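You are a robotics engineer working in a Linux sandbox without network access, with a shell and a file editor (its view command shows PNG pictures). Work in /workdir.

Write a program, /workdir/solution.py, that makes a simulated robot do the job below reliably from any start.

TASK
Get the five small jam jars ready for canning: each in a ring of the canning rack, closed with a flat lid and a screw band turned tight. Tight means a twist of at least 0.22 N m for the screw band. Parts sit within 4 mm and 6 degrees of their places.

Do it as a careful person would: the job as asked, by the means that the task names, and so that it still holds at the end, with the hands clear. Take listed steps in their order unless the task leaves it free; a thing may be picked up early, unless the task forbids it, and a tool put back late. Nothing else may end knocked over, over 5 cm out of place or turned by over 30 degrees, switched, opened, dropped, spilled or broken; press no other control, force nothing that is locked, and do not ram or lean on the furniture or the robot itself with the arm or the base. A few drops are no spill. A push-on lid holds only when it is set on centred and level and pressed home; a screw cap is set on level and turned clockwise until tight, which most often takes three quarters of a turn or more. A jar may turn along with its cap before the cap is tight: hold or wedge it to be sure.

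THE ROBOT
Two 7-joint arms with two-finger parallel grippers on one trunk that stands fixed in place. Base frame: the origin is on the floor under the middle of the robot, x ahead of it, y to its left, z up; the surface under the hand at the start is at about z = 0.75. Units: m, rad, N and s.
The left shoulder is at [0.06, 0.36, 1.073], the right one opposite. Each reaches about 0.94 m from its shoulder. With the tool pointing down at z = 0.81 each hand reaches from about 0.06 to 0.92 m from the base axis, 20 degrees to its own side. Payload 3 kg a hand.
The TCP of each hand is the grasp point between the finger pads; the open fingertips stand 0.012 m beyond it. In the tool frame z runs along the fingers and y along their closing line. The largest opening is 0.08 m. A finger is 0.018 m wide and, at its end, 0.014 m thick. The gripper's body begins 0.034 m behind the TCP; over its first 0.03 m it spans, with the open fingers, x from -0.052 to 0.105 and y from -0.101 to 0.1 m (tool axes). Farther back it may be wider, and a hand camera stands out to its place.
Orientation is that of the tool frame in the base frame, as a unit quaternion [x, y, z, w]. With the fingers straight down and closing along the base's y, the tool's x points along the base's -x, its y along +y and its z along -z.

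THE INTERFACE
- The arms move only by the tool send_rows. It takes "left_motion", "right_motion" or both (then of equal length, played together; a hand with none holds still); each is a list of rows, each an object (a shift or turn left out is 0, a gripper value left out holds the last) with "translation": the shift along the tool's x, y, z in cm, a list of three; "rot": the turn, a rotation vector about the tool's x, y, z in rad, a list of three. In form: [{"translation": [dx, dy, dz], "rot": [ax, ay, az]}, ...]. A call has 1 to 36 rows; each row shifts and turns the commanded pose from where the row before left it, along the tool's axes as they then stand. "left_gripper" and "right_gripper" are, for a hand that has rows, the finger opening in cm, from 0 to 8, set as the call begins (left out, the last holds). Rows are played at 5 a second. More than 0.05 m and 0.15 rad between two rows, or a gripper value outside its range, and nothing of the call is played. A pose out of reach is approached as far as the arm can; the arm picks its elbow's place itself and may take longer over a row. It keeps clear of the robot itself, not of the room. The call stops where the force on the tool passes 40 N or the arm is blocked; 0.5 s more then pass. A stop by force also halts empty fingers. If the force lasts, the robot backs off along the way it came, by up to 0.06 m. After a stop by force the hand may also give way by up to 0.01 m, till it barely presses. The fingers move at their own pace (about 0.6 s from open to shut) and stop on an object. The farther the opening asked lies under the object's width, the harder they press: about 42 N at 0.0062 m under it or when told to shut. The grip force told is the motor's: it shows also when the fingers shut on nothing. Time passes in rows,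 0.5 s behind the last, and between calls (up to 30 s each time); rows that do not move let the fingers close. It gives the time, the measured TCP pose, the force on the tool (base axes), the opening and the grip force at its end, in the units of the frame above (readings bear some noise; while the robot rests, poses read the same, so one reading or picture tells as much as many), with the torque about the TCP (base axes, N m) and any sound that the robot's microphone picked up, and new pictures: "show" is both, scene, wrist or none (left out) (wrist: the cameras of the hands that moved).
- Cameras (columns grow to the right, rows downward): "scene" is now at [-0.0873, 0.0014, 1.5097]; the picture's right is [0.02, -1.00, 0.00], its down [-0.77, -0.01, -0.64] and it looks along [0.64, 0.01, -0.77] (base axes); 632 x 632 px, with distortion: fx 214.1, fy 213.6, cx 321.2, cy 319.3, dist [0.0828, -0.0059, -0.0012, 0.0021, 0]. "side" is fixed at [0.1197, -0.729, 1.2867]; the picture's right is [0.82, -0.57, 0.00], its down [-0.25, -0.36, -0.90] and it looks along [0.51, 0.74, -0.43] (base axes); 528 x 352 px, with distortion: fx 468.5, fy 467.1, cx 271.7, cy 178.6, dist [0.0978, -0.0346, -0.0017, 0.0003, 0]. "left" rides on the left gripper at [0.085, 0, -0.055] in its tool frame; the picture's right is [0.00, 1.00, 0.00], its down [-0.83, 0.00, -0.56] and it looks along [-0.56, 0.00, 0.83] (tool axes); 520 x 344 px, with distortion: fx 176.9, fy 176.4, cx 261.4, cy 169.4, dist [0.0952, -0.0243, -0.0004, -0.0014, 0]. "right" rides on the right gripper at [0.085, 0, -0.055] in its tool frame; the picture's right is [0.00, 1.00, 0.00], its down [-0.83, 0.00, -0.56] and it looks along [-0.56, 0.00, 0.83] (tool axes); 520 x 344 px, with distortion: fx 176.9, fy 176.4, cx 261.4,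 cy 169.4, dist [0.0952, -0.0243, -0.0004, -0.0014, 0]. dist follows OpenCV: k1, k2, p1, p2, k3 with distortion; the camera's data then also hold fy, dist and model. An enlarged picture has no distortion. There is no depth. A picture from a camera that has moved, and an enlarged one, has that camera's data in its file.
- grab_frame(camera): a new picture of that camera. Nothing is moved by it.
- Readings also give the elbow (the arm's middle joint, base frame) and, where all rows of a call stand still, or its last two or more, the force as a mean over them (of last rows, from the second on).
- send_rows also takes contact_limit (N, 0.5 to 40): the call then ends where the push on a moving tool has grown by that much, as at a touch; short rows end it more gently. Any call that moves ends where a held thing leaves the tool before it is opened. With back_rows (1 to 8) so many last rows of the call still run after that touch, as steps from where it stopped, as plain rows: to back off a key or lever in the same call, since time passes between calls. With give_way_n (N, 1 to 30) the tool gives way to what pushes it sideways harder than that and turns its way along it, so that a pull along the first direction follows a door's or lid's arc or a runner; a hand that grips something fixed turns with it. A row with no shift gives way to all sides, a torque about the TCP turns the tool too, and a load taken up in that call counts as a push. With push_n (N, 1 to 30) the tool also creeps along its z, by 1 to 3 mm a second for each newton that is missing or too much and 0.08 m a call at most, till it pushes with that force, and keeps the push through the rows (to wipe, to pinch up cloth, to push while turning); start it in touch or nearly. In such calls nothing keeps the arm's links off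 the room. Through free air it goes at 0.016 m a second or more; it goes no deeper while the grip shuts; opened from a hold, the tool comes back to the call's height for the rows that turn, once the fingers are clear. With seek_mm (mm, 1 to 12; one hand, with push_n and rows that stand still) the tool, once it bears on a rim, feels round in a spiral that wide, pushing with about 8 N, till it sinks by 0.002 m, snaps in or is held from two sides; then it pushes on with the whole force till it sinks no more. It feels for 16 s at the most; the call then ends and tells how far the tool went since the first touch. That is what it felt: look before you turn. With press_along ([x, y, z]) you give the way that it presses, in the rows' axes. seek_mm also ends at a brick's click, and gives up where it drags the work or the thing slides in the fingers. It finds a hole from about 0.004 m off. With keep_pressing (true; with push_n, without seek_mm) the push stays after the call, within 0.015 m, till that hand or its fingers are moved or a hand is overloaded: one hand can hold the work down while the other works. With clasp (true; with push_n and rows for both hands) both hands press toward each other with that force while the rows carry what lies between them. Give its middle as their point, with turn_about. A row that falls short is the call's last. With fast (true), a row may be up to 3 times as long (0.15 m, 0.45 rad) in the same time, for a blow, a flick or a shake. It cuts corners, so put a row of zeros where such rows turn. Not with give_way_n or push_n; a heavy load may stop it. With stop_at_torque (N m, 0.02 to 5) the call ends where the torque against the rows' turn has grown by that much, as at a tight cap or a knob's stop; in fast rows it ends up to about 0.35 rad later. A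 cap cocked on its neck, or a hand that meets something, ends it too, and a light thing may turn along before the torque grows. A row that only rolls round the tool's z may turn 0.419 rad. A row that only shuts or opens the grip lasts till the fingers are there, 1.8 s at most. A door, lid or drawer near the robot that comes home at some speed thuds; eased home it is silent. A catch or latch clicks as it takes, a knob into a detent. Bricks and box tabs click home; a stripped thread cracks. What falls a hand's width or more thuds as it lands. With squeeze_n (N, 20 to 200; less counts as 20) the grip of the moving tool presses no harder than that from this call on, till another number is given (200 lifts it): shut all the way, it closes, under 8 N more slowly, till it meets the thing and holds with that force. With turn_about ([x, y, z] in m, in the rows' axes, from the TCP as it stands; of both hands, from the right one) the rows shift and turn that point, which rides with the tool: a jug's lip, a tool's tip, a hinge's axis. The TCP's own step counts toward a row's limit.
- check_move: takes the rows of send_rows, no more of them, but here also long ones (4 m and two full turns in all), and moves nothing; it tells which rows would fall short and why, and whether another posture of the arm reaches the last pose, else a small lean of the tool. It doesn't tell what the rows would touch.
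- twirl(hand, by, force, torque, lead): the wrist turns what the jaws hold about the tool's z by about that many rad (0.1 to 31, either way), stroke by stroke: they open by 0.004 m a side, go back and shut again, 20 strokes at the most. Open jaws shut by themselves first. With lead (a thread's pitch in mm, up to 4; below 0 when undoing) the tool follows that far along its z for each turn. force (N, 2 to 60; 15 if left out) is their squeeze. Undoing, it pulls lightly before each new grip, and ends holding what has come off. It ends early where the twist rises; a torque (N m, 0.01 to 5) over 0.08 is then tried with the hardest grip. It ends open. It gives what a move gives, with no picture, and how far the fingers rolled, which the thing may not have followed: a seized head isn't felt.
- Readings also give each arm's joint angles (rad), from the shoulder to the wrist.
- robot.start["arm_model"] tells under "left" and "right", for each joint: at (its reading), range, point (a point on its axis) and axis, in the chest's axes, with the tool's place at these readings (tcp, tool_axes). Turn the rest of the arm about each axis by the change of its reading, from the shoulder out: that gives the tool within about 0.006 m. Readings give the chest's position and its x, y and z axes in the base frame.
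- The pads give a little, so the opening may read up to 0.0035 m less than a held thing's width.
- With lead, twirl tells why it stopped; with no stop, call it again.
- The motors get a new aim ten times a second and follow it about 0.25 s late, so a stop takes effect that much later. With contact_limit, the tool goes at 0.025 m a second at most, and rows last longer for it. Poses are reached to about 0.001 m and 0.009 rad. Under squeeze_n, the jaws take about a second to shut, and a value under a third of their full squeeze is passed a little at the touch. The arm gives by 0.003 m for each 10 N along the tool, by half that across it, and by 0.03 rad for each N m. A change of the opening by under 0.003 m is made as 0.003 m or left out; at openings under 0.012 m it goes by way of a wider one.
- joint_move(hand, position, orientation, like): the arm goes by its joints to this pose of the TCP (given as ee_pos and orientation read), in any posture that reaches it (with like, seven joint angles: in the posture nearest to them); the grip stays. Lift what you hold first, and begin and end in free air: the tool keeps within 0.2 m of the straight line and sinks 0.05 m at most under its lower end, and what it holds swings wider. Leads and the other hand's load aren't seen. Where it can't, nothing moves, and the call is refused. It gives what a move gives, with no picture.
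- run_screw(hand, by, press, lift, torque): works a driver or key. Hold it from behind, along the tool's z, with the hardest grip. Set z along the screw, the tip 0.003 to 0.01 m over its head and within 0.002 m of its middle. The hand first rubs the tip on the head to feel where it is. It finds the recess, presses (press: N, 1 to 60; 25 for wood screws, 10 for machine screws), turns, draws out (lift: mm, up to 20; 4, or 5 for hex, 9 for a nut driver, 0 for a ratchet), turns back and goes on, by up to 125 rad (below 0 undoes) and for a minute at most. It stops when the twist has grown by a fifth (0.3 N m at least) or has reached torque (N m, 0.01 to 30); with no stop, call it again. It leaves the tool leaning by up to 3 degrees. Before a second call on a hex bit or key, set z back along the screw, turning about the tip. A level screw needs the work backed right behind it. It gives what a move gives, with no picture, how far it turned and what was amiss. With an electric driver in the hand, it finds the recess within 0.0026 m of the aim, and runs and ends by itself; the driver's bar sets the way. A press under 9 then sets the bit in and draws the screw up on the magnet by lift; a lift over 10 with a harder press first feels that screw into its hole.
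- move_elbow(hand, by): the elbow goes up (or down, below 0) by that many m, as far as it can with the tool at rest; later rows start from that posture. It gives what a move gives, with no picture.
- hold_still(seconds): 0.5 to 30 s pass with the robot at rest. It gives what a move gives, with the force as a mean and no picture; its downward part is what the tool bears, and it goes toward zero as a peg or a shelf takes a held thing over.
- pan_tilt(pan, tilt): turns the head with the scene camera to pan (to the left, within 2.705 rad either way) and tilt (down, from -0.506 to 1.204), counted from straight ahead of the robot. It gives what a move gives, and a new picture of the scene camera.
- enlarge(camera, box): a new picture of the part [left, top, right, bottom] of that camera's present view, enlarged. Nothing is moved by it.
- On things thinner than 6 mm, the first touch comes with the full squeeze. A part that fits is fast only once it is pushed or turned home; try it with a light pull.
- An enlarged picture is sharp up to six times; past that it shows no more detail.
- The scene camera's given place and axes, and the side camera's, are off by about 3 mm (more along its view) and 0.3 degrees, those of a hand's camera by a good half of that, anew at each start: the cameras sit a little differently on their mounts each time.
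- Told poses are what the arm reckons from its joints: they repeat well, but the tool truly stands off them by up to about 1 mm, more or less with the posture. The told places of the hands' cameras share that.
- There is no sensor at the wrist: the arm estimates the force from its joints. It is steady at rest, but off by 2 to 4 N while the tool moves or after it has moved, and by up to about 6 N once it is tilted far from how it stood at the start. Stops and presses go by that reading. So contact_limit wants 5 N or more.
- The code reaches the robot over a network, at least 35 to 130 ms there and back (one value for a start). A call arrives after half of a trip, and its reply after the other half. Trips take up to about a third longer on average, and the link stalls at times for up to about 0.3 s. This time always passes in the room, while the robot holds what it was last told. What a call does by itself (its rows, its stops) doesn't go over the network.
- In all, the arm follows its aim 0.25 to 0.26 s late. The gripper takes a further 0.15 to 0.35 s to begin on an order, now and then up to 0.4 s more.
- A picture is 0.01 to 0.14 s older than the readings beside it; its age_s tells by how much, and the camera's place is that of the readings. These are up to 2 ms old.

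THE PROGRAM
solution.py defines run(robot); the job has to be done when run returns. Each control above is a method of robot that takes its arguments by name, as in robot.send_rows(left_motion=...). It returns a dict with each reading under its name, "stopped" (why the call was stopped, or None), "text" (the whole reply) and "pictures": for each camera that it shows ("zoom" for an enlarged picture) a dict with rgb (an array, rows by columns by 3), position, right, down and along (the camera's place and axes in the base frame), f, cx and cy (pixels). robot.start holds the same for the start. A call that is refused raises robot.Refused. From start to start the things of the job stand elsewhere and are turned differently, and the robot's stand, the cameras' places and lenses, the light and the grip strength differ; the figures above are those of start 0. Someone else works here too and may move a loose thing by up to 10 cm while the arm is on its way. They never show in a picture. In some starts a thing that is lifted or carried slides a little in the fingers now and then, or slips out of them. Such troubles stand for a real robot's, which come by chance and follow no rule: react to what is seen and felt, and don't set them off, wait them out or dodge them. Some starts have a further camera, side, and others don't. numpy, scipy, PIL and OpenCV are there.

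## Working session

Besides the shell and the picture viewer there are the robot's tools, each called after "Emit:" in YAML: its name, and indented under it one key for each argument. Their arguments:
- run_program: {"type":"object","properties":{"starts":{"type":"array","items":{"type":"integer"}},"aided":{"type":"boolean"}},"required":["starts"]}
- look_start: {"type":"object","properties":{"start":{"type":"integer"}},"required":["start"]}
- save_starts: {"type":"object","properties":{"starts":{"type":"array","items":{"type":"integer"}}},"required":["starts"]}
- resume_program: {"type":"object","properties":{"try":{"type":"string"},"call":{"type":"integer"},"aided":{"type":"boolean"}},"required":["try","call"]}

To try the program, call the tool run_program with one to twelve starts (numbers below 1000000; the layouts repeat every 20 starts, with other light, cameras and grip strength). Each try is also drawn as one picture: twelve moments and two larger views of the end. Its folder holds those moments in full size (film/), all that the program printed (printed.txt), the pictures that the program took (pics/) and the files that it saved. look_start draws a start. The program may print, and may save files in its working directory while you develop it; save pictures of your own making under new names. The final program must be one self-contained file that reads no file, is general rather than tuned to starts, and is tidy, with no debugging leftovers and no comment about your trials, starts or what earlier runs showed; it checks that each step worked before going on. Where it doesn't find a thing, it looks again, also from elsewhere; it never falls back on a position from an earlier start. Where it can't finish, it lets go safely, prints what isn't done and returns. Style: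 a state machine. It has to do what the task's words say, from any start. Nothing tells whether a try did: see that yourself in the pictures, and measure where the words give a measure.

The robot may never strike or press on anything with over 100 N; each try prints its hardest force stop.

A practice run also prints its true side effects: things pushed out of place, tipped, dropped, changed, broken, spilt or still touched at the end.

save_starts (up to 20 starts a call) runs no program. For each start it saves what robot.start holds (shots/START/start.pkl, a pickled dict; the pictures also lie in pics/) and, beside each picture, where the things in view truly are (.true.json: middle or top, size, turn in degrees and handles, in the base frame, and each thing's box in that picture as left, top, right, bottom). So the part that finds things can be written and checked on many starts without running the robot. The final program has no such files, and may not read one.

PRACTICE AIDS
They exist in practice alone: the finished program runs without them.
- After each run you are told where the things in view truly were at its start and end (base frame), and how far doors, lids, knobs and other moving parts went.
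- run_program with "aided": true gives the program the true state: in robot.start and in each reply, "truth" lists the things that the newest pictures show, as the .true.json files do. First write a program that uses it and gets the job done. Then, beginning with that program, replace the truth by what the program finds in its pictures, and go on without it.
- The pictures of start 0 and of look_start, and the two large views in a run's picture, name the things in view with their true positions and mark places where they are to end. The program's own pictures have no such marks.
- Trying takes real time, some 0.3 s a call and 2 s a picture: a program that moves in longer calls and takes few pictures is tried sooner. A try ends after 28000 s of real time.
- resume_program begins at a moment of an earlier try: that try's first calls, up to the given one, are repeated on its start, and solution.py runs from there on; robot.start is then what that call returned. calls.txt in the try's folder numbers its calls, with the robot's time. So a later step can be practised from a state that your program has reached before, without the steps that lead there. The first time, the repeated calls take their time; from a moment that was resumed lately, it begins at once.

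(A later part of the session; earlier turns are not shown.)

```bash
cd /workdir; sed -n 301,600p src/f_job.py
```

```text
    def work_spot(self, hand):
        spots = [np.array([x, y, TABLE]) for x in (0.41, 0.38) for y in (-0.05, 0.0, -0.1, 0.05, -0.14, 0.09, -0.17)]
        room, points = self.room(), hand_points(MAX_OPENING)
        return max(spots, key=lambda s: min(self.work_room(s), room.clearance(self.resting(hand, s), points), 0.012))

    def free_spot(self, hand):
        ys = (-0.22, -0.3, -0.14, -0.38) if hand is self.right else (-0.18, 0.08, -0.1, 0.0)
        spots = [np.array([x, y, TABLE]) for x in (0.43, 0.37) for y in ys]
        return max(spots, key=lambda spot: min(self.elbow_room(spot), self.seen.off_board(spot) - 0.04, 0.015))

    def plan(self, hands, grip, pose, room, tilts=None, roll=None):
        """The best way for one of these hands to hold a part in this pose."""
        if tilts is None:
            tilts = LYING_TILTS if pose.lies else GRIP_TILTS
        base, points = Pose(pose.p, swing(UP, pose.axis)), hand_points(grip.opening)
        otherwise = (0, -1.5, 1.5)[self.missed(pose.p) % 3]
        plans = []
        for hand, tilt, spin in itertools.product(hands, tilts, steps(72 if pose.lies else 36)):
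            tool = base.then(grip_in_part(grip.grip_height, spin, tilt))
            stretch = max(hand.stretch(tool), hand.stretch(tool.moved(0.06 * UP)))
            if tool.axis[2] > -0.72 or stretch > MAX_STRETCH or abs(hand.roll(tool)) > MAX_ROLL:
                continue
            gap = min(room.clearance(Pose(tool.point(back), tool.R), points) for back in (0, -0.03))
            usual = hand.sign * 45 * DEG + otherwise if roll is None else roll
            cost = (max(0, 0.012 - gap) * 150 + max(0, 0.003 - gap) * 600 + max(0, stretch - EASY_STRETCH) * 30
                    + 0.4 * bool(tilt) + abs(tilt) + 1.5 * (tilt < -1) + 0.1 * abs(hand.roll(tool) - usual) + 0.5 * stretch)
            if gap > OVERLAP:
                plans.append(Plan(hand, grip, tool, tilt, cost))
        if not plans:
            self.misses.append(pose.p)
            raise Trouble(f"no hand gets at the {grip.name}")
        return min(plans, key=lambda plan: plan.cost)

    # ------------------------------------------------------------ moving

    def travel(self, hand, goal, opening=None):
        """Brings an empty hand to the goal, over the top of everything."""
        if points_down(goal) and points_down(hand.pose) and (hand.parked or hand.wound_up):
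            self.swing_over(hand, goal)
        start, points = hand.pose, hand_points(MAX_OPENING)
        ends = [pose.moved(max(0, OVER_ALL - pose.p[2] - (points @ pose.R[2]).min()) * UP) for pose in (start, goal)]
        if norm((goal.p - start.p)[:2]) < 0.03 and norm(turn_between(start.R, goal.R)) < 0.3:
            ends = []
        hand.move(*(end for end, pose in zip(ends, (start, goal)) if end.p[2] > pose.p[2] + 0.002), goal, opening=opening)

    def swing_over(self, hand, goal):
        start, over = (hand.within_reach(pose.moved(max(0, SWING_HEIGHT - pose.p[2]) * UP)) for pose in (hand.pose, goal))
        if hand.pose.p[2] < SWING_HEIGHT - 0.005:
            hand.move(hand.pose.moved(max(0, OVER_ALL + FINGERTIP - hand.pose.p[2]) * UP), start)
        hand.swing_to(over)

    def park(self, hand):
        if not hand.parked:
            if not points_down(hand.pose):
                self.travel(hand, hand.home)
            self.swing_over(hand, hand.home)

    def make_way_for(self, hand):
        self.park(self.right if hand is self.left else self.left)

    def carry(self, hand, goal):
        """Brings a load to the goal as low as the things on the way allow."""
        start, room = hand.pose, self.room()
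        points = np.vstack([hand_points(hand.opening), hand.load.points()])
        enough = np.clip(min(room.clearance(pose, points) for pose in (start, goal)) - 0.001, 0.005, 0.012)
        lane = [None] + [np.array([0.42, y, 0]) for y in (start.p[1], goal.p[1])]
        ways = []
        for rise, via in itertools.product(np.arange(0, 0.16, 0.015), lane):
            z = max(start.p[2], goal.p[2]) + rise
            stops = [Pose(at_height(pose.p, z), pose.R) for pose in (start, goal)]
            if via is not None:
                straight = hand.way(*stops)
                stops.insert(1, Pose(at_height(via, z), straight[len(straight) // 2].R))
            poses = [pose for a, b in zip(stops, stops[1:]) for pose in hand.way(a, b, step=0.02)]
            if max(hand.stretch(pose) for pose in poses) < MAX_STRETCH + 0.004:
                ways.append((min(room.clearance(pose, points) for pose in poses), stops))
                if ways[-1][0] > enough:
                    break
        gap, stops = max(ways, key=lambda way: way[0], default=(-1, []))
        if gap < OVERLAP:
            raise Trouble(f"there is no free way for the {hand.load.grip.name}")
        hand.move(*stops, goal, step=0.03)
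        self.check_hold(hand)

    def holding_at(self, hand, p, R=None):
        """The hand's pose that stands its load upright at p, with the least turn from R or from where it is."""
        held = Pose(p, (hand.pose.R if R is None else R) @ hand.load.in_hand.R)
        return held.upright().then(hand.load.in_hand.inverse())

    def resting(self, hand, spot):
        """The hand's pose at which its load rests on this spot."""
        tilt = hand.load.tilt
        if tilt > 45 * DEG:
            return self.holding_at(hand, spot, turn(hand.sign * 90 * DEG * UP) @ turn(tilt * EYE[1]) @ DOWN)
        if tilt < -45 * DEG:
            return Pose(spot + JAR_RADIUS * UP, turn(-hand.sign * 45 * DEG * UP) @ turn((tilt + np.pi / 2) * EYE[1]) @ DOWN)
        R = turn((hand.middle_yaw(spot) + np.clip(hand.roll(hand.pose), -2, 2)) * UP) @ turn(tilt * EYE[1]) @ DOWN
        return self.holding_at(hand, spot, R)

    # ------------------------------------------------------------ looking

    def look_at(self, hand, p, margin):
        """A picture of a wide place, from as steeply above it as the arm reaches."""
        self.make_way_for(hand)
        outward = turn(bearing(p - hand.shoulder) * UP)
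        R = outward @ turn(-15 * DEG * EYE[1]) @ DOWN
        self.travel(hand, hand.within_reach(Pose(p + outward @ [-0.09, 0, 0.28] - R @ hand.camera.p, R)), MAX_OPENING)
        return hand.look([p, p + 0.04 * UP], margin)

    def approach(self, hands, thing, grip=None, tilts=None, roll=None):
        """Goes over the thing and looks, until it shows where a hand is about to take it."""
        room = self.room(thing)
        plan = self.plan(hands, grip or thing.part, thing.pose, room, tilts, roll)
        for _ in range(4):
            hand = self.back_from(plan)
            seen = find(hand.look([thing.pose.p, thing.pose.point(thing.part.height)], 0.06), thing)
            if seen.pose.quality < SEEN or (grip and (seen.part != thing.part or seen.pose.lies)):
                self.misses.append(thing.middle)
                raise Trouble(f"the {thing.part.name} is not where it was")
            thing.part, thing.pose = seen.part, seen.pose if seen.pose.tilt > 5 * DEG else on_its_floor(seen)
            if thing.pose.lies:
                plan = self.plan(hands, thing.part, thing.pose, room)
                self.back_from(plan)
                return plan
            how = FLAT_LID if thing.part == LID and thing.pose.p[2] < BOARD + 0.008 else grip or thing.part
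            before, plan = plan, self.plan([hand], how, thing.pose, room, tilts, hand.roll(plan.pose))
            if norm(plan.pose.p - before.pose.p) < 0.015 and norm(turn_between(plan.pose.R, before.pose.R)) < 12 * DEG:
                return plan
        self.misses.append(thing.middle)
        raise Trouble(f"the {thing.part.name} does not show the same twice")

    def back_from(self, plan):
        """Brings the plan's hand to where it looks at the part from; not straight above it, where it shows only glare."""
        back = LOOK_BACK + max(0.0, plan.grip.height - plan.grip.grip_height)
        aside = 50 * DEG * np.sign(plan.hand.roll(plan.pose)) if 12 * DEG < plan.tilt < 45 * DEG else 0.0
        self.make_way_for(plan.hand)
        self.travel(plan.hand, Pose(plan.pose.point(-back), plan.pose.R @ turn(aside * UP)), plan.grip.opening)
        return plan.hand

    def note_jar(self, seen):
        if seen.quality < SEEN:
            self.misses.append(self.jar.middle)
            raise Trouble("the jar is not where it stood")
        self.jar.pose = Pose(at_height(seen.p, TABLE), EYE)

    def see_jar(self, hand, roll):
        self.travel(hand, hand.upright(self.jar.pose.point(JAR_HEIGHT + 0.05), roll), MAX_OPENING)
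        jar = find_standing_jar(hand.look(self.jar.pose.point(JAR_HEIGHT), 0.05), self.jar)
        self.note_jar(jar.pose)
        self.jar.part = jar.part
        return jar.pose

    def calibrate(self, hand):
        """Finds how far the hand's camera sits off its told place, from two opposite views of the jar."""
        self.make_way_for(hand)
        if hand.camera_error is not None:
            return
        (p0, R0), (p1, R1) = ((self.see_jar(hand, roll * hand.sign).p, hand.pose.R) for roll in (-90 * DEG, 90 * DEG))
        if norm(p0 - p1) > 0.014:
            raise Trouble("the jar has moved between two looks")
        self.jar.pose = Pose(at_height((p0 + p1) / 2, TABLE), EYE)
        hand.camera_error = (R0.T @ (p0 - self.jar.pose.p) + R1.T @ (p1 - self.jar.pose.p)) / 2

    def measure_load(self, hand, view, outline):
        """Measures how the load sits between the fingers."""
        seen = find_near(view, outline, hand.pose.then(hand.load.in_hand), rises=(0.0, -0.004))
        if seen.quality < SEEN:
            raise Trouble(f"the {hand.load.grip.name} has moved in the fingers")
        hand.load.in_hand = hand.pose.inverse().then(seen)

    def hover(self, hand, outline, roll):
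        """Holds the load over the jar and measures both in one picture."""
        top = self.jar.pose.point(JAR_HEIGHT)
        self.carry(hand, hand.upright(top + (0.05 + hand.load.grip.grip_height) * UP, roll))
        view = hand.look([hand.pose.point(0.005), top], 0.036)
        self.measure_load(hand, view, outline)
        self.note_jar(find_neck(view, self.jar))

    def see_band(self, hand, roll):
        """Looks at the band on the jar from above."""
        goal = hand.upright(self.jar.pose.point(CLOSED_HEIGHT + 0.035), roll)
        if norm(hand.pose.p - goal.p) < 0.06:
            hand.move(Pose(goal.p, hand.pose.R), opening=BAND.opening)
            hand.spin(roll - hand.roll(hand.pose))
        self.travel(hand, goal, BAND.opening)
        view = hand.look(self.jar.pose.point(JAR_HEIGHT), 0.05)
        band = find_near(view, band_top, self.jar.pose.moved(BAND_SEAT * UP), 0.015, (0.0, 0.005))
        band = stood_up(band, BAND_HEIGHT / 2)
        self.note_jar(band)
        return band

    def see_rack(self, hand):
        middle = at_height(self.seen.rack.p, BOARD)
        guesses = [Pose(middle, turn(a * DEG * UP) @ self.seen.rack.R) for a in (-2, 0, 2)]
        rack = self.look_at(hand, middle, 0.125).locate(rack_plate, guesses, 0.02, SWIVELLED)
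        if rack.quality < SEEN:
            raise Trouble("the rack is not where it was")
        return rack

    # ------------------------------------------------------------ taking and putting

    def close_on(self, hand, grip, thing, tool):
        """Comes down along the tool and shuts the fingers on the thing."""
        above = Pose(tool.point(-FINGERTIP - 0.01 - max(0.0, grip.height - grip.grip_height)), tool.R)
        hand.move(above, opening=grip.opening, step=0.03)
        hand.settle(above, 0.0015)
        if hand.feel(tool, 0.003, step=0.005) > 0.003:
            self.misses.append(thing.middle)
            raise Trouble(f"the fingers met something at the {grip.name}")
        hand.settle(tool, 0.001)
        hand.grip(0)
        if not hand.holds(grip):
            self.misses.append(thing.middle)
            raise Trouble(f"the fingers did not shut on the {grip.name}")
        hand.load = Load(thing, grip, hand.pose.inverse().then(thing.pose), hand.pose)
        hand.load.in_hand.p[1] = 0.0

    def take(self, plan, thing):
        hand = plan.hand
        self.close_on(hand, plan.grip, thing, plan.pose)
        self.seen.things = [other for other in self.seen.things if other is not thing]
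        hand.move(hand.pose.moved(0.025 * UP), step=0.015)
        self.check_hold(hand)

    def check_hold(self, hand):
        if not hand.loaded:
            raise Trouble(f"the {hand.load.grip.name} has slipped out")

    def set_down(self, hand, spot):
        """Puts the load on this spot of the table.  A jar held from the side is turned upright on the way."""
        load, goal = hand.load, self.resting(hand, spot)
        if load.tilt > 45 * DEG:
            self.carry(hand, Pose(spot + 0.1 * UP, DOWN))
            hand.move(Pose(hand.pose.p, goal.R), goal.moved(0.02 * UP), step=0.025)
        else:
            self.carry(hand, goal.moved(0.02 * UP))
        load.refuge = goal
        hand.feel(goal.moved(-0.006 * UP), 0.009, 6, 0.003)
        self.check_hold(hand)
        self.release(hand)
        load.thing.pose, load.thing.stands = Pose(spot, EYE), load.tilt > -45 * DEG
        self.seen.things.append(load.thing)
        hand.move(Pose(hand.pose.point(-0.05), hand.pose.R))

    def release(self, hand):
        hand.grip(hand.load.grip.opening)
        hand.load = None

    # ------------------------------------------------------------ screwing

    def stroke(self, hand, angle):
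        """Turns the held band clockwise about its own axis, pressing it on, and lets go."""
        held, count = hand.load.in_hand, int(angle / 0.135) + 1
        rows = [{"rot": (-held.axis * angle / count).tolist()}] * count
        hand.send(rows, push_n=SCREW_PUSH, turn_about=held.point(BAND_HEIGHT / 2).tolist())
        hand.send([{"translation": [0, 0, -100 * GIVE * SCREW_PUSH]}])
        self.release(hand)

    def twist(self, top, side):
        """Turns the band in small steps against the other hand, until that hand bears the twist."""
        def torque():
            self.readings.update(self.robot.hold_still(seconds=0.5))
            return -side.reading("torque")[2]

        start = top.pose
        for _ in range(4):
            free = torque()
            side.grip(0)
            if not side.holds(OPEN_JAR):
                raise Trouble("the left hand does not hold the jar")
            for _ in range(22):
                top.spin(-2.5 * DEG)
                loaded = torque()
                if loaded - free > TWIST:
                    break
            self.check_hold(top)
            side.grip(MAX_OPENING)
            if loaded - max(free, torque()) > 0.9 * TWIST:
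                return True
            top.move(start)
        return False


def run(robot):
    Job(robot).run()
```

```bash
cd /workdir; cat src/c_survey.py src/d_close.py
```

```text
# ---------------------------------------------------------------- the survey of the table

def stitch(pictures):
    """One picture from overlapping enlargements of the head camera."""
    focus, size, middle = 1000.0, (1600, 600), (800.0, 270.0)
    total = count = 0
    for picture in pictures:
        k = focus / picture["f"]
        warp = np.array([[k, 0, middle[0] - k * picture["cx"]], [0, k, middle[1] - k * picture["cy"]]])
        inside = np.pad(np.ones(np.subtract(picture["rgb"].shape[:2], 4), np.float32), 2)
        weight = blur(cv2.warpAffine(inside, warp, size), 2)[..., None] ** 4 + 1e-9
        total += weight * cv2.warpAffine(picture["rgb"].astype(np.float32), warp, size, borderMode=cv2.BORDER_REPLICATE)
        count += weight
    return dict(pictures[0], rgb=total / count, f=focus, cx=middle[0], cy=middle[1])


def ring_places(rack):
    return [at_height(rack.p + rack.R @ middle, BOARD + RACK_FLOOR) for middle in around(RING_CIRCLE)]


def any_near(p, places, distance):
    return any(norm((p - place)[:2]) < distance for place in places)


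class Survey:
    """Where the things lie, to about a centimetre, from pictures with about a pixel to the millimetre."""

    XS, YS = np.arange(0.33, 0.97, 0.003), np.arange(-0.72, 0.75, 0.003)

    def __init__(self, view, earlier=None):
        self.view = view
        self.table_ends = self.find_table_ends()
        self.read_colours(self.ground(TABLE)[abs(self.YS) < 0.35][:, self.XS < 0.48])
        self.board, self.board_half = self.find_board()
        self.rack = self.find_rack(earlier and earlier.rack)
        self.racked = self.filled_rings(self.rack)
        self.lid_stands = earlier and earlier.lid_stands
        self.things = []
        self.find_things()
        self.lid_stands = self.lid_stands or [lid.pose.p for lid in self.all(LID)]

    def add(self, view):
        """Takes in what another picture shows besides the things that are known."""
        self.view = view
        ground = self.ground(TABLE).reshape(-1, 3)
        pixels = view.project(ground)
        ground = ground[((pixels > 0) & (pixels < view.hue.shape[::-1])).all(axis=1)]
        self.read_colours(ground[None, np.argsort(-self.off_board(ground))[:3000]])
        self.find_things()

    def all(self, *parts):
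        return [thing for thing in self.things if thing.part in parts]

    def ground(self, z):
        return np.stack(np.meshgrid(self.XS, self.YS, [z]), axis=-1)[:, :, 0]

    def from_above(self, points):
        return np.log(self.view.sample(self.view.rgb, self.view.project(points)) + 6)

    def find_table_ends(self):
        flat = self.from_above(self.ground(TABLE))
        change = cv2.dilate(norm(flat[4:] - flat[:-4]), np.ones((5, 1)))
        ends = self.YS[2:-2][np.percentile(change, 35, axis=1) > 0.2]
        return max(ends[ends < -0.3], default=self.YS[0]), min(ends[ends > 0.3], default=self.YS[-1])

    def read_colours(self, bare):
        """Marks the table in the picture, and the parts' colours as they differ from these bare points of it."""
        view = self.view
        hue, warmth, green = (image - np.median(view.sample(image, view.project(bare)))
                              for image in (view.hue, view.warmth, view.green))
        self.jam, self.gold, self.steel = ramp(hue, 0.15, 0.5), ramp(-hue, 0.45, 0.85), ramp(-warmth, 0.15, 0.55)
        self.dark = np.maximum(self.jam, ramp(-green, 0.3, 0.7))
        x, y, _ = view.on_plane(np.dstack(np.indices(hue.shape)[::-1]), TABLE).transpose(2, 0, 1)
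        on_table = (x > 0.28) & (x < 1.04) & (y > self.table_ends[0] - 0.01) & (y < self.table_ends[1] + 0.01)
        behind_arms = (x < 0.38) & (abs(y) > 0.4)
        self.unexplained = (on_table & ~behind_arms).astype(np.float32)

    def find_board(self):
        """The light rectangle on the table, as its pose and its half sides."""
        def sides(profile, places):
            rise = profile[4:] - profile[:-4]
            strength = np.triu(rise[:, None] - rise, 50)
            return places[2:-2][list(np.unravel_index(strength.argmax(), strength.shape))], strength.max()

        tries = []
        for angle in np.arange(-8, 8.5) * DEG:
            R = turn(angle * UP)
            points = self.ground(BOARD) @ R.T
            green = self.from_above(points)[..., 1]
            xs, sharpness = sides(np.median(green[abs(self.YS) < 0.3], axis=0), self.XS)
            across = (self.XS > xs[0]) & (self.XS < xs[1])
            if across.any():
                on_table = self.view.sample(self.unexplained, self.view.project(points[:, across])).min(axis=1) > 0
                on_table &= np.roll(on_table, 12) & np.roll(on_table, -12)
                ys, _ = sides(np.percentile(green[on_table][:, across], 75, axis=1), self.YS[on_table])
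                tries.append((sharpness, Pose(R @ [xs.mean(), ys.mean(), 0], R), np.array([np.ptp(xs), np.ptp(ys)]) / 2))
        return max(tries, key=lambda t: t[0], default=(0, Pose(np.zeros(3), EYE), np.zeros(2)))[1:]

    def off_board(self, points):
        """The distance from the board's rim, below 0 on the board."""
        d = abs((points - self.board.p) @ self.board.R)[..., :2] - self.board_half
        return norm(np.maximum(d, 0)) + np.minimum(d.max(axis=-1), 0)

    def floor(self, p):
        return BOARD if self.off_board(p) < 0 else TABLE

    def without(self, mask, base, radius, height):
        rim = np.vstack([circle(radius, z, 24, base)[:, :3] for z in (0, height)])
        pixels = np.clip(self.view.project(rim), -9999, 9999).astype(np.int32)
        return cv2.fillConvexPoly(mask, cv2.convexHull(pixels), 0)

    def explain(self, thing):
        """Takes the thing's picture out of the further search."""
        if thing.stands:
            self.without(self.unexplained, thing.pose.p, thing.part.radius + 0.006, thing.part.height + 0.004)
        else:
            self.without(self.unexplained, thing.middle - 0.025 * UP, 0.048, 0.05)

    def blobs(self, colour, sigma, least, most=12):
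        """The middles of the unexplained patches of this colour, the strongest first."""
        left = np.ones_like(colour)
        for _ in range(most):
            _, peak, _, pixel = cv2.minMaxLoc(blur(colour * left * self.unexplained, sigma))
            if peak < least:
                return
            yield np.array(pixel, float)
            cv2.circle(left, pixel, 2 * sigma, 0, -1)

    def share(self, colour, curve):
        return self.view.sample(colour, self.view.project(curve[:, :3])).mean()

    def seen_at(self, pixel, height):
        """The point that shows at this pixel, so high over the table or the board."""
        floor = self.floor(self.view.on_plane(pixel, BOARD + height))
        return self.view.on_plane(pixel, floor + height)

    def find_rack(self, known):
        """Jars hide much of the rack, so those that stand in its rings speak for a fit too."""
        def score(rack):
            return rack.quality + 0.05 * len(self.filled_rings(rack))

        fits = []
        if known is not None:
            fits = self.view.fits(rack_plate, [Pose(at_height(known.p, BOARD), known.R)], 0.02, SWIVELLED, keep=1)
            if score(fits[0]) > 0.35:
                return fits[0]
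        pixel = cv2.minMaxLoc(blur((self.steel - cv2.blur(self.steel, (351, 351))) * self.unexplained, 40))[3]
        middle = self.view.search(lambda eye: circle(RACK_RADIUS, RACK_FLOOR),
                                  Pose(self.view.on_plane(np.array(pixel), BOARD), EYE), 0.08).p
        guesses = [Pose(middle, turn(a * UP)) for a in steps(12, 2 * np.pi / JARS)]
        return max(fits + self.view.fits(rack_plate, guesses, 0.008, SWIVELLED, keep=12), key=score)

    def filled_rings(self, rack):
        return [place for place in ring_places(rack) if self.holds_closed_jar(place + (rack.p[2] - BOARD) * UP)]

    def wall_share(self, colour, jar, heights):
        wall = np.vstack([circle(JAR_RADIUS, z, 24) for z in heights])
        outward = facing(wall, self.view.eye - jar.p)
        return self.share(colour, wall[outward >= min(0.3, outward.max()), :3] + jar.p)

    def shows_closed(self, jar):
        return (jar.quality > 0.18 and self.share(self.steel, circle(0.011, CLOSED_HEIGHT, 12, jar.p)) > 0.4
                and self.wall_share(self.gold, jar, [0.07]) > 0.2 and self.wall_share(self.dark, jar, [0.055]) > 0.4)

    def shows_lidded(self, jar):
        return (jar.quality > 0.36 and self.share(self.steel, circle(0.016, CLOSED_HEIGHT, 16, jar.p)) > 0.75
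                and self.wall_share(self.dark * self.unexplained, jar, [0.008, 0.045, 0.054]) > 0.4)

    def holds_closed_jar(self, place):
        jar = self.view.locate(closed_top, [Pose(place, EYE)], 0.005, LEVEL)
        return self.shows_closed(jar) and norm(jar.p - place) < 0.011

    def find_things(self):
        for thing in [Thing(CLOSED_JAR, Pose(place, EYE)) for place in self.racked] + self.things:
            self.explain(thing)
        for thing in itertools.chain(self.closed_jars(), self.open_jars(), self.lidded_jars(),
                                     self.fallen_jars(), self.bands(), self.lids()):
            self.explain(thing)
            self.things.append(thing)

    def closed_jars(self):
        for pixel in self.blobs(self.gold, 14, 0.12):
            guess = Pose(self.seen_at(pixel, 0.072) - 0.072 * UP, EYE)
            jar = self.view.locate(closed_top, [guess], 0.027, LEVEL)
            if self.shows_closed(jar):
                yield Thing(CLOSED_JAR, jar)

    def open_jars(self):
        for pixel in self.blobs(self.jam, 12, 0.22):
            guesses = centred(self.seen_at(pixel, 0.055) - 0.018 * UP, JAR_HEIGHT, spun([EYE], 4))
            jar = self.view.locate(jar_mouth, guesses, 0.03, LEVEL, keep=2)
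            if jar.quality > 0.33 and self.share(self.jam * self.unexplained, circle(0.012, 0.0675, 12, jar.p)) > 0.6:
                yield Thing(OPEN_JAR, jar)

    def steel_discs(self):
        """The middles of the lids in the picture, other than on the rack."""
        off_rack = self.steel * self.without(np.ones_like(self.steel), self.rack.p, RACK_RADIUS + 0.005, RING_TOP)
        for pixel in self.blobs(off_rack - cv2.blur(off_rack * self.unexplained, (121, 121)), 10, 0.25):
            guesses = [Pose(self.view.on_plane(pixel, z), EYE) for z in (LID_STAND, TABLE)]
            lid = self.view.locate(lambda eye: circle(LID_RADIUS, LID_HEIGHT), guesses, 0.015, FLAT)
            if lid.quality > 0.22:
                yield self.view.project(lid.point(LID_HEIGHT)), lid.quality

    def lidded_jars(self):
        for pixel, quality in self.steel_discs():
            jar = Pose(self.seen_at(pixel, LIDDED_JAR.height) - LIDDED_JAR.height * UP, EYE, quality)
            if self.shows_lidded(jar):
                yield Thing(LIDDED_JAR, jar)

    def fallen_jars(self):
        rows, columns = np.indices(self.jam.shape)
        for pixel in self.blobs(self.jam, 12, 0.22):
            for _ in range(3):
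                weight = self.jam * self.unexplained * (np.hypot(columns - pixel[0], rows - pixel[1]) < 48)
                pixel = np.array([np.sum(weight * columns), np.sum(weight * rows)]) / weight.sum()
            middle = self.seen_at(pixel, 0.035)
            if norm((middle - self.rack.p)[:2]) < RACK_RADIUS + 0.02:
                middle = self.seen_at(pixel, 0.05)
            yield Thing(OPEN_JAR, Pose(middle - JAR_HEIGHT / 2 * UP, EYE), stands=False)

    def bands(self):
        for pixel in self.blobs(self.gold, 14, 0.12):
            middle = self.seen_at(pixel, BAND_HEIGHT / 2)
            band = self.view.locate(band_top, centred(middle, BAND_HEIGHT, [EYE] + LEANS), 0.027,
                                    (0.1, 0.1, 0.001, 0.2, 0.2, 1e-6))
            if band.quality > 0.22:
                yield Thing(BAND, band)

    def lids(self):
        for pixel, quality in self.steel_discs():
            top = self.view.on_plane(pixel, LID_STAND + LID_HEIGHT)
            if self.lid_stands and not any_near(top, self.lid_stands, 0.015):
                top = self.view.on_plane(pixel, BOARD + LID_HEIGHT)
            yield Thing(LID, Pose(top - LID_HEIGHT * UP, EYE, quality))


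# ---------------------------------------------------------------- close looks with a hand camera

SEEN = 0.33   # the least quality of a fit that counts as found
ON_SIDE = [turn(a * UP) @ turn(np.pi / 2 * EYE[1]) for a in steps(72)]
TIPS = [EYE] + [turn(8 * DEG * level(a)) for a in steps(4)]


def on_floors(p, floors, turns=(EYE,)):
    return [Pose(at_height(p, z), R) for z in floors for R in turns]


def stood_up(pose, height):
    """The upright pose that has the same point at this height."""
    return Pose(pose.point(height) - height * UP, EYE, pose.quality)


def kind_shown(view, jar):
    """The kind of jar, from the gold of a band or the red of jam at this one's top."""
    def colours(image, *curves):
        return view.sample(image, view.project(np.vstack(curves)[:, :3] @ jar.R.T + jar.p))

    eye = jar.R.T @ (view.eye - jar.p)
    band = [near_side(circle(0.027, BAND_SEAT + BAND_HEIGHT / 2, 24), eye)]
    if unit(eye - CLOSED_HEIGHT * UP)[2] > 0.3 or len(band[0]) == 0:
        band.append(circle(0.0232, CLOSED_HEIGHT, 24))
    if np.mean(colours(view.hue, *band) < -0.35) > 0.5:
        return CLOSED_JAR
    mouth = colours(view.redness, *(circle(radius, JAR_HEIGHT, 16) for radius in (0.005, 0.01, 0.014)))
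    return OPEN_JAR if jar.lies or np.percentile(mouth, 85) > 0.38 else LIDDED_JAR


def first_sure(view, span, attempts):
    """Tries one (part, outline, guesses, freedom) after the other, until a fit leaves no doubt.  Gives the best."""
    found = []
    for part, outline, guesses, freedom in attempts:
        for pose in view.fits(outline, guesses, span, freedom, keep=8):
            if part in JAR_KINDS and kind_shown(view, pose) != part:
                pose.quality = 0.0
            found.append(Thing(part, pose))
        if any(thing.pose.quality > (0.55 if thing.part == OPEN_JAR else 0.44) for thing in found):
            break
    return max(found, key=lambda thing: thing.pose.quality)


def flat_attempts(thing, floors):
    part, outline = thing.part, lid_top if thing.part == LID else band_top
    yield part, outline, on_floors(thing.middle, floors), TILTED
    for z in floors:
        yield part, outline, centred(at_height(thing.middle, z + part.height / 2 + 0.007), part.height, LEANS), TILTED


def standing_attempts(jar, floor, freedom):
    attempts = [(OPEN_JAR, jar_mouth, on_floors(jar.middle, [floor], spun([EYE], 12)), freedom),
                (LIDDED_JAR, lidded_top, on_floors(jar.middle, [floor], TIPS), TILTED),
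                (CLOSED_JAR, closed_top, on_floors(jar.middle, [floor, floor + 0.006]), freedom)]
    return sorted(attempts, key=lambda attempt: attempt[0] != jar.part)


def jar_attempts(jar):
    for floor in sorted((TABLE, BOARD, BOARD + RING_TOP), key=lambda z: abs(z - jar.pose.p[2])):
        leaning, lying = (at_height(jar.middle, floor + z) for z in (0.043, JAR_RADIUS))
        yield from standing_attempts(jar, floor, TILTED)
        yield OPEN_JAR, jar_mouth, centred(leaning, JAR_HEIGHT, spun(LEANS, 4)), TILTED
        yield OPEN_JAR, jar_side, centred(lying, JAR_HEIGHT, spun(ON_SIDE[::2], 4)), TUMBLED
        yield CLOSED_JAR, closed_top, centred(leaning, JAR_HEIGHT, LEANS), TILTED
        yield CLOSED_JAR, closed_side, centred(lying, JAR_HEIGHT, ON_SIDE), TUMBLED


def find(view, thing):
    """The thing as it shows near its known place, however it lies."""
    if thing.part in JAR_KINDS:
        return first_sure(view, 0.033, jar_attempts(thing))
    return first_sure(view, 0.033, flat_attempts(thing, (LID_STAND, BOARD, TABLE) if thing.part == LID else (BOARD, TABLE)))


def on_its_floor(thing):
    """An upright thing's pose, with the height of what it stands on where that is plain."""
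    p = stood_up(thing.pose, thing.part.height).p
    over = 0.009 if thing.part == CLOSED_JAR else 0.003
    return Pose(next((at_height(p, z) for z in (LID_STAND, BOARD, TABLE) if -0.003 < p[2] - z < over), p), EYE)


def with_thread_start(view, jar):
    """The fit with the thread's ends in their places, which makes its height exact."""
    screwed = (Pose(jar.point(THREAD_PITCH * a / (2 * np.pi)), jar.R @ turn(a * UP)) for a in steps(18) - np.pi)
    return best(view.refine(jar_mouth, pose, FLAT) for pose in screwed)


def find_standing_jar(view, jar):
    seen = first_sure(view, 0.025, standing_attempts(jar, TABLE, FLAT))
    if seen.pose.quality < SEEN:
        seen = first_sure(view, 0.025, standing_attempts(jar, TABLE, TILTED))
    elif seen.part == OPEN_JAR:
        seen.pose = with_thread_start(view, seen.pose)
    return Thing(seen.part, stood_up(seen.pose, seen.part.height))


def find_neck(view, jar):
    return view.locate(jar_neck, [Pose(jar.pose.p, R) for R in spun([EYE], 12)], 0.012, LEVEL)


def find_near(view, outline, guess, span=0.008, rises=(0.0,)):
    """A part that is about where it is expected, but may have shifted or tipped."""
    return view.locate(outline, [Pose(guess.p + z * UP, R @ guess.R) for z in rises for R in TIPS], span, TILTED)


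def stands_in_ring(view, place):
    jar = find_near(view, closed_top, Pose(place, EYE), 0.012, (0.0, RING_TOP - RACK_FLOOR))
    off = jar.point(CLOSED_HEIGHT) - place - CLOSED_HEIGHT * UP
    return (jar.quality > 0.2 and kind_shown(view, jar) == CLOSED_JAR and jar.tilt < 8 * DEG
            and abs(off[2]) < 0.013 and norm(off[:2]) < 0.016)
```

```bash
cd /workdir; cat src/b_vision.py; cat tr.sh lg.sh pk.py
```

```text
# ---------------------------------------------------------------- outlines of the parts
# An outline takes the camera's place in the part's frame and gives the visible curves as
# rows of (point, tangent, kind of curve).

EDGE, BRIGHT_LINE = 0, 1


def circle(radius, z, count=48, middle=0.0, turns=1.0, rise=0.0, kind=EDGE):
    a = np.arange(int(count * turns)) * 2 * np.pi / count
    out = np.c_[np.cos(a), np.sin(a), 0 * a]
    points = middle + radius * out + np.outer(z + rise * a / (2 * np.pi), UP)
    return np.c_[points, np.cross(UP, out), 0 * a + kind]


def facing(curve, eye):
    return np.sum(np.cross(curve[:, 3:6], UP) * unit(eye - curve[:, :3]), axis=1)


def near_side(curve, eye):
    return curve[facing(curve, eye) > 0.15]


def flanks(radius, low, high, count, eye):
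    spread = np.arccos(min(1.0, radius / norm(eye[:2])))
    return np.array([[*(radius * level(bearing(eye) + side * spread) + z * UP), *UP, EDGE]
                     for side in (-1, 1) for z in np.linspace(low, high, count)])


def around(radius, first=0.0):
    return [radius * level(a + first) for a in steps(JARS)]


def jar_mouth(eye):
    """The white thread, without the part of it that the jam hides."""
    thread = circle(0.0233, 0.0638, 72, turns=1.4, rise=THREAD_PITCH, kind=BRIGHT_LINE)
    toward, climb = facing(thread, eye), unit(eye - thread[:, :3])[:, 2]
    over_jam = thread[:, 2] + 0.002 * climb / np.maximum(-toward, 1e-3) > 0.0675
    return thread[(toward > 0) | (over_jam & (climb > 0.2))]


def jar_neck(eye):
    return near_side(jar_mouth(eye), eye)


def jar_body(eye):
    return np.vstack([flanks(JAR_RADIUS, 0.005, 0.052, 20, eye), near_side(circle(0.027, 0.002), eye)])


def jar_side(eye):
    return np.vstack([jar_mouth(eye), jar_body(eye), flanks(0.0225, 0.062, 0.073, 4, eye)])


def lid_top(eye):
    return np.vstack([circle(LID_RADIUS, LID_HEIGHT, 64), circle(0.01895, LID_HEIGHT, 32),
                      circle(0.0169, 0.0033, 24), circle(0.0068, 0.0042, 8)])


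def band_top(eye):
    return np.vstack([circle(0.0261, BAND_HEIGHT, 64), circle(0.0203, BAND_HEIGHT, 64),
                      near_side(circle(0.0271, 0.001), eye)])


def raised(outline, height, eye):
    return outline(eye - height * UP) + np.r_[height * UP, 0, 0, 0, 0]


def lidded_top(eye):
    return raised(lid_top, LID_SEAT, eye)


def closed_top(eye):
    return raised(band_top, BAND_SEAT, eye)


def closed_side(eye):
    rims = [near_side(circle(0.0268, z), eye) for z in (BAND_SEAT, CLOSED_HEIGHT)]
    return np.vstack([jar_body(eye), flanks(0.0268, BAND_SEAT, CLOSED_HEIGHT, 8, eye)] + rims)


def rack_plate(eye):
    holes = [0.0] + around(0.030, np.pi / JARS) + around(0.094, np.pi / JARS)
    return np.vstack([circle(RACK_RADIUS, RACK_FLOOR, 96)] + [circle(0.0057, RACK_FLOOR, 10, h) for h in holes])


# How far a fit may move from its guess: x, y, z and the turns about x, y, z.
LEVEL = (0.1, 0.1, 0.001, 1e-6, 1e-6, 1e-6)
FLAT = (0.1, 0.1, 0.02, 1e-6, 1e-6, 1e-6)
TILTED = (0.1, 0.1, 0.02, 0.3, 0.3, 1e-6)
SWIVELLED = (0.1, 0.1, 0.003, 1e-6, 1e-6, 1.0)
TUMBLED = (0.1, 0.1, 0.02, 0.1, 0.1, 1.0)
FAINT = 0.02
LEANS = [turn(16 * DEG * level(a)) for a in steps(8)]


# ---------------------------------------------------------------- pictures

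def blur(image, sigma):
    return cv2.GaussianBlur(image, (0, 0), sigma)


class View:
    """An undistorted picture with its camera, in which outlines are found."""

    def __init__(self, picture, shift=0.0):
        self.rgb = picture["rgb"].astype(np.float32)
        self.eye = np.array(picture["position"]) + shift
        self.axes = Rotation.from_matrix([picture["right"], picture["down"], picture["along"]]).as_matrix()
        self.focus = picture["f"]
        self.middle = np.array([picture["cx"], picture["cy"]])
        self.light = blur(self.rgb.mean(axis=2), 8) + 8
        red, green, blue = np.log(blur(self.rgb, 1) + 6).transpose(2, 0, 1)
        self.hue, self.warmth, self.redness, self.green = red - 2 * green + blue, red - blue, red - green, green
        self.tensors = {}

    def project(self, points):
        d = (points - self.eye) @ self.axes.T
        return self.middle + self.focus * d[..., :2] / np.maximum(d[..., 2:], 1e-3)

    def on_plane(self, pixels, z):
        rays = (pixels - self.middle) / self.focus @ self.axes[:2] + self.axes[2]
        return self.eye + rays * (z - self.eye[2]) / np.minimum(rays[..., 2:], -1e-3)

    @staticmethod
    def sample(image, pixels):
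        grid = pixels.reshape(-1, pixels.shape[-2], 2).astype(np.float32)
        return cv2.remap(image, grid, None, cv2.INTER_LINEAR).reshape(pixels.shape[:-1] + image.shape[2:])

    def tensor(self, kind, sigma):
        """The local line or edge contrast as a 2 x 2 tensor for each pixel."""
        key = (kind, round(sigma, 1))
        if key not in self.tensors:
            if kind == BRIGHT_LINE:
                blue = blur(self.rgb[..., 2], sigma) * sigma ** 2 / 4
                parts = [-cv2.Sobel(blue, -1, *order) / self.light for order in ((2, 0), (1, 1), (0, 2))]
            else:
                soft = blur(self.rgb, sigma) * np.hypot(sigma, 1) / 8
                gx, gy = (cv2.Sobel(soft, -1, *order) / self.light[..., None] for order in ((1, 0), (0, 1)))
                parts = [(a * b).mean(axis=2) for a, b in ((gx, gx), (gx, gy), (gy, gy))]
            self.tensors[key] = np.dstack(parts).astype(np.float32)
        return self.tensors[key]

    def contrast(self, pixels, normals, kinds, per_mm, coarse=False):
        """How strongly a curve with these normals shows at these pixels."""
        result = np.zeros(pixels.shape[:-1])
        for kind in np.unique(kinds):
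            chosen = kinds == kind
            width = (0.8 if coarse else 0.5) if kind == BRIGHT_LINE else (0.6 if coarse else 0.2)
            t = self.sample(self.tensor(kind, max(0.8, round(width * per_mm * 4) / 4)), pixels[..., chosen, :])
            nx, ny = normals[chosen].T
            across = t[..., 0] * nx * nx + 2 * t[..., 1] * nx * ny + t[..., 2] * ny * ny
            along = abs(t[..., 0] + t[..., 2] - across)
            result[..., chosen] = across - along if kind == BRIGHT_LINE else np.sqrt(abs(across)) - np.sqrt(along)
        return np.maximum(result, 0)

    def curves(self, outline, pose):
        rows = outline(pose.R.T @ (self.eye - pose.p))
        points = rows[:, :3] @ pose.R.T + pose.p
        pixels = self.project(points)
        tangents = unit(self.project(points + 1e-4 * rows[:, 3:6] @ pose.R.T) - pixels)
        per_mm = self.focus / max((points.mean(axis=0) - self.eye) @ self.axes[2], 0.03) / 1000
        return points, pixels, tangents[:, ::-1] * [1, -1], rows[:, 6], per_mm

    def search(self, outline, guess, span):
        """Slides the outline about level, and gives the pose where it shows best."""
        points, _, normals, kinds, per_mm = self.curves(outline, guess)
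        line = np.linspace(-span, span, 2 * int(span / 0.0015) + 1)
        shifts = np.stack(np.meshgrid(line, line, [0.0]), axis=-1).reshape(-1, 3)
        c = self.contrast(self.project(points[::2] + shifts[:, None]), normals[::2], kinds[::2], per_mm, True)
        scores = (c / (c + 3 * FAINT)).mean(axis=1)
        return Pose(guess.p + shifts[scores.argmax()], guess.R, scores.max())

    def refine(self, outline, pose, freedom):
        """Draws the outline onto the curves next to it; the quality is the share that lies on them."""
        stiffness, moved = 1 / np.square(freedom), np.zeros(6)
        for reach_mm in (2.5, 2.5, 2, 1.5, 1.5, 1, 1, 0.7, 0.7):
            points, pixels, normals, kinds, per_mm = self.curves(outline, pose)
            d = np.linspace(-1, 1, 21) * max(reach_mm * per_mm, 2)
            c = self.contrast(pixels + d[:, None, None] * normals, normals, kinds, per_mm)
            i = np.arange(len(points))
            k = np.clip((c / (c + 4 * FAINT) * np.exp(-(d / d[-1]) ** 2)[:, None]).argmax(axis=0), 1, 19)
            for _ in range(3):
                k = np.clip(k + np.argmax([c[k - 1, i], c[k, i], c[k + 1, i]], axis=0) - 1, 1, 19)
            before, peak, after = c[k - 1, i], c[k, i], c[k + 1, i]
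            found = peak >= np.maximum(before, after)
            bend = np.minimum(2 * (before - 2 * peak + after), -1e-9)
            offset = d[k] + found * (d[1] - d[0]) * (before - after) / bend
            weight = found * peak / (peak + FAINT) / (1 + (offset / (0.35 * d[-1])) ** 2) ** 2
            pivot = points.mean(axis=0)
            ways = [*EYE] + [np.cross(axis, points - pivot) for axis in EYE]
            J = np.array([np.sum((self.project(points + 1e-5 * way) - pixels) * normals, axis=1) for way in ways]) / 1e-5
            step = np.linalg.solve((J * weight) @ J.T + np.diag(stiffness), J @ (weight * offset) - stiffness * moved)
            moved += step
            Q = turn(step[3:])
            pose = Pose(pivot + Q @ (pose.p - pivot) + step[:3], Q @ pose.R, weight.mean())
        return pose

    def fits(self, outline, guesses, span, freedom, keep):
        found = sorted((self.search(outline, guess, span) for guess in guesses), key=lambda f: -f.quality)
        return [self.refine(outline, f, freedom) for f in found[:keep]]

    def locate(self, outline, guesses, span, freedom, keep=4):
        return best(self.fits(outline, guesses, span, freedom, keep))


def best(poses):
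    return max(poses, key=lambda pose: pose.quality)


def centred(middle, height, turns):
    """Poses of a part of this height with its middle at this point."""
    return [Pose(middle - R[:, 2] * height / 2, R) for R in turns]


def spun(turns, count):
    return [R @ turn(a * UP) for R in turns for a in steps(count)]
#!/bin/sh
# tr.sh RUN: troubles with the state they came in
for d in /workdir/runs/$1_start*; do echo "${d##*start}:"; grep -E '^(==|Trouble|Trace|end|All|Not)' $d/printed.txt | awk '/^==/{if($2!="recover"){s=$2 $3}; if($2=="rack")n++; if($2=="search"||$2=="hand_over"||$2=="turn_over")print "  "n+0, $2 $3; next} /^Trouble/{print "  "n+0, s, substr($0,10,110); next} {print "  "substr($0,1,40)}'; done
#!/bin/sh
# lg.sh RUN START [from-pattern] [n]: log lines
f=$(ls -d /workdir/runs/$1_start$2)/printed.txt
if [ -n "$3" ]; then grep -v '^$' $f | grep -m1 -A${4:-30} -- "$3" | sed -E "s/ +(left|right)_mean force.*//; s/ +(left|right) joints allow[^]]*]//" | cut -c1-${5:-210}; else grep -E '^(==|Trouble|Trace|end|All|Not)' $f | cut -c1-150 | awk '/^==/{printf "%s%s ",substr($2,1,5),$3;next}{print "\n  "$0}'; fi
# pk.py RUN_START:PIC[:name] ... -> v/a.png with the best fit of each outline drawn
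from ov import *
import functools
F=functools.cache(fits); ims=[]; scale=float(sys.argv[1]); cols=int(sys.argv[2])
for a in sys.argv[3:]:
    r,k=a.split(':')[:2]; d='runs/'+r.replace('_','_start'); k=int(k)
    try: fs=[f for f in F(d) if f['pic']==k and 'res' in f]
    except Exception: fs=[]
    if fs: 
        v=viewof(d,fs[0]); top=max(f['res'][2] for f in fs)
        ims.append(overlay(v,[(globals()[f['name']],Pose(*f['res']),(0,255,0)) for f in fs if f['res'][2]==top or a.endswith(':all')],scale))
    else: ims.append(cv2.resize(zoom(d,k)['rgb'],None,fx=scale,fy=scale))
data.grid(ims,cols)
```

```bash
cd /workdir; ./tr.sh 018 | cut -c1-140 | awk '{c[$0]++} c[$0]<3' | head -120
```

```text
100:
102:
  2 rack#242 the closed jar is not where it was
  5 fetch_jar#582 the fingers met something at the open jar
  5 fetch_jar#599 the fingers met something at the open jar
  5 fetch_jar#615 the fingers met something at the open jar
  5 search#631
  5 fetch_jar#649 the open jar is not where it was
  5 fetch_jar#663 the fingers met something at the open jar
  6 rack#774 the rack is not where it was
  7 rack#891 the rack is not where it was
  Not done: 1 of the jars are not closed a
  end 898 1892.5 3747
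104:
  6 rack#633 the rack is not where it was
  7 rack#683 the rack is not where it was
  10 rack#885 the rack is not where it was
  17 rack#1414 the jar does not go into its ring
  20 rack#1639 the rack is not where it was
  21 rack#1689 the rack is not where it was
  29 rack#2302 the rack is not where it was
  30 rack#2352 the rack is not where it was
  Not done: 2 of the jars are not closed a
  end 2359 4287.6 8144
106:
  1 fetch_jar#122 the jar is not where it stood
  4 rack#465 the rack is not where it was
  5 rack#520 the rack is not where it was
  6 rack#570 the rack is not where it was
  7 rack#621 the rack is not where it was
  8 rack#671 the rack is not where it was
  9 rack#721 the rack is not where it was
  10 rack#771 the rack is not where it was
  Not done: 2 of the jars are not closed a
  end 778 1556.4 3090
108:
109:
  2 hand_over#289
  58 rack#4628 the jar does not go into its ring
111:
112:
  4 hand_over#541
  4 take_band#545 the right hand did not get through: None
  4 survey#548 the right hand did not get through: None
  4 survey#551 the right hand did not get through: None
  4 survey#554 the right hand did not get through: None
  4 survey#557 the right hand did not get through: None
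  4 survey#560 the right hand did not get through: None
  4 survey#563 the right hand did not get through: None
  Traceback (most recent call last):
  122 survey#9242 it found no way there; nothing moved
  Not done: 1 of the jars are not closed a
  end 9247 16673.0 24034
113:
  0 hand_over#37
  0 check_lid#55 the lid sits askew
  0 put_lid#61 the lid has moved in the fingers
  0 check_lid#80 the lid sits askew
  0 put_lid#89 the jar is not where it stood
  5 rack#638 the rack is not where it was
  6 rack#696 the rack is not where it was
  7 rack#753 the rack is not where it was
  8 rack#805 the rack is not where it was
  end 812 1603.7 3191
115:
  2 rack#220 the jar does not go into its ring
  5 fetch_jar#549 the fingers met something at the open jar
  5 fetch_jar#565 the fingers met something at the open jar
  5 fetch_jar#581 the fingers met something at the open jar
  5 search#598
  5 fetch_jar#616 the open jar is not where it was
  5 hand_over#667
  55 rack#4485 the jar does not go into its ring
  65 rack#5251 the jar does not go into its ring
116:
  2 check_lid#276 the lid sits askew
  23 rack#1900 the left hand did not get through: stopped in row 3 (left hand): the held thing left the tool; the commanded p
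  23 rack#1900 the closed jar has slipped out
  26 tighten#2215 the right hand did not get through: stopped in row 5 (right hand): the held thing left the tool; the commanded
  29 rack#2438 the jar does not go into its ring
  45 tighten#3667 the right hand did not get through: stopped in row 5 (right hand): the held thing left the tool; the commanded
  60 fetch_jar#4830 the left hand did not get through: stopped in row 5 (left hand): the held thing left the tool; the commanded p
  61 rack#4900 the closed jar has moved in the fingers
  end 4920 9261.9 16001
119:
```

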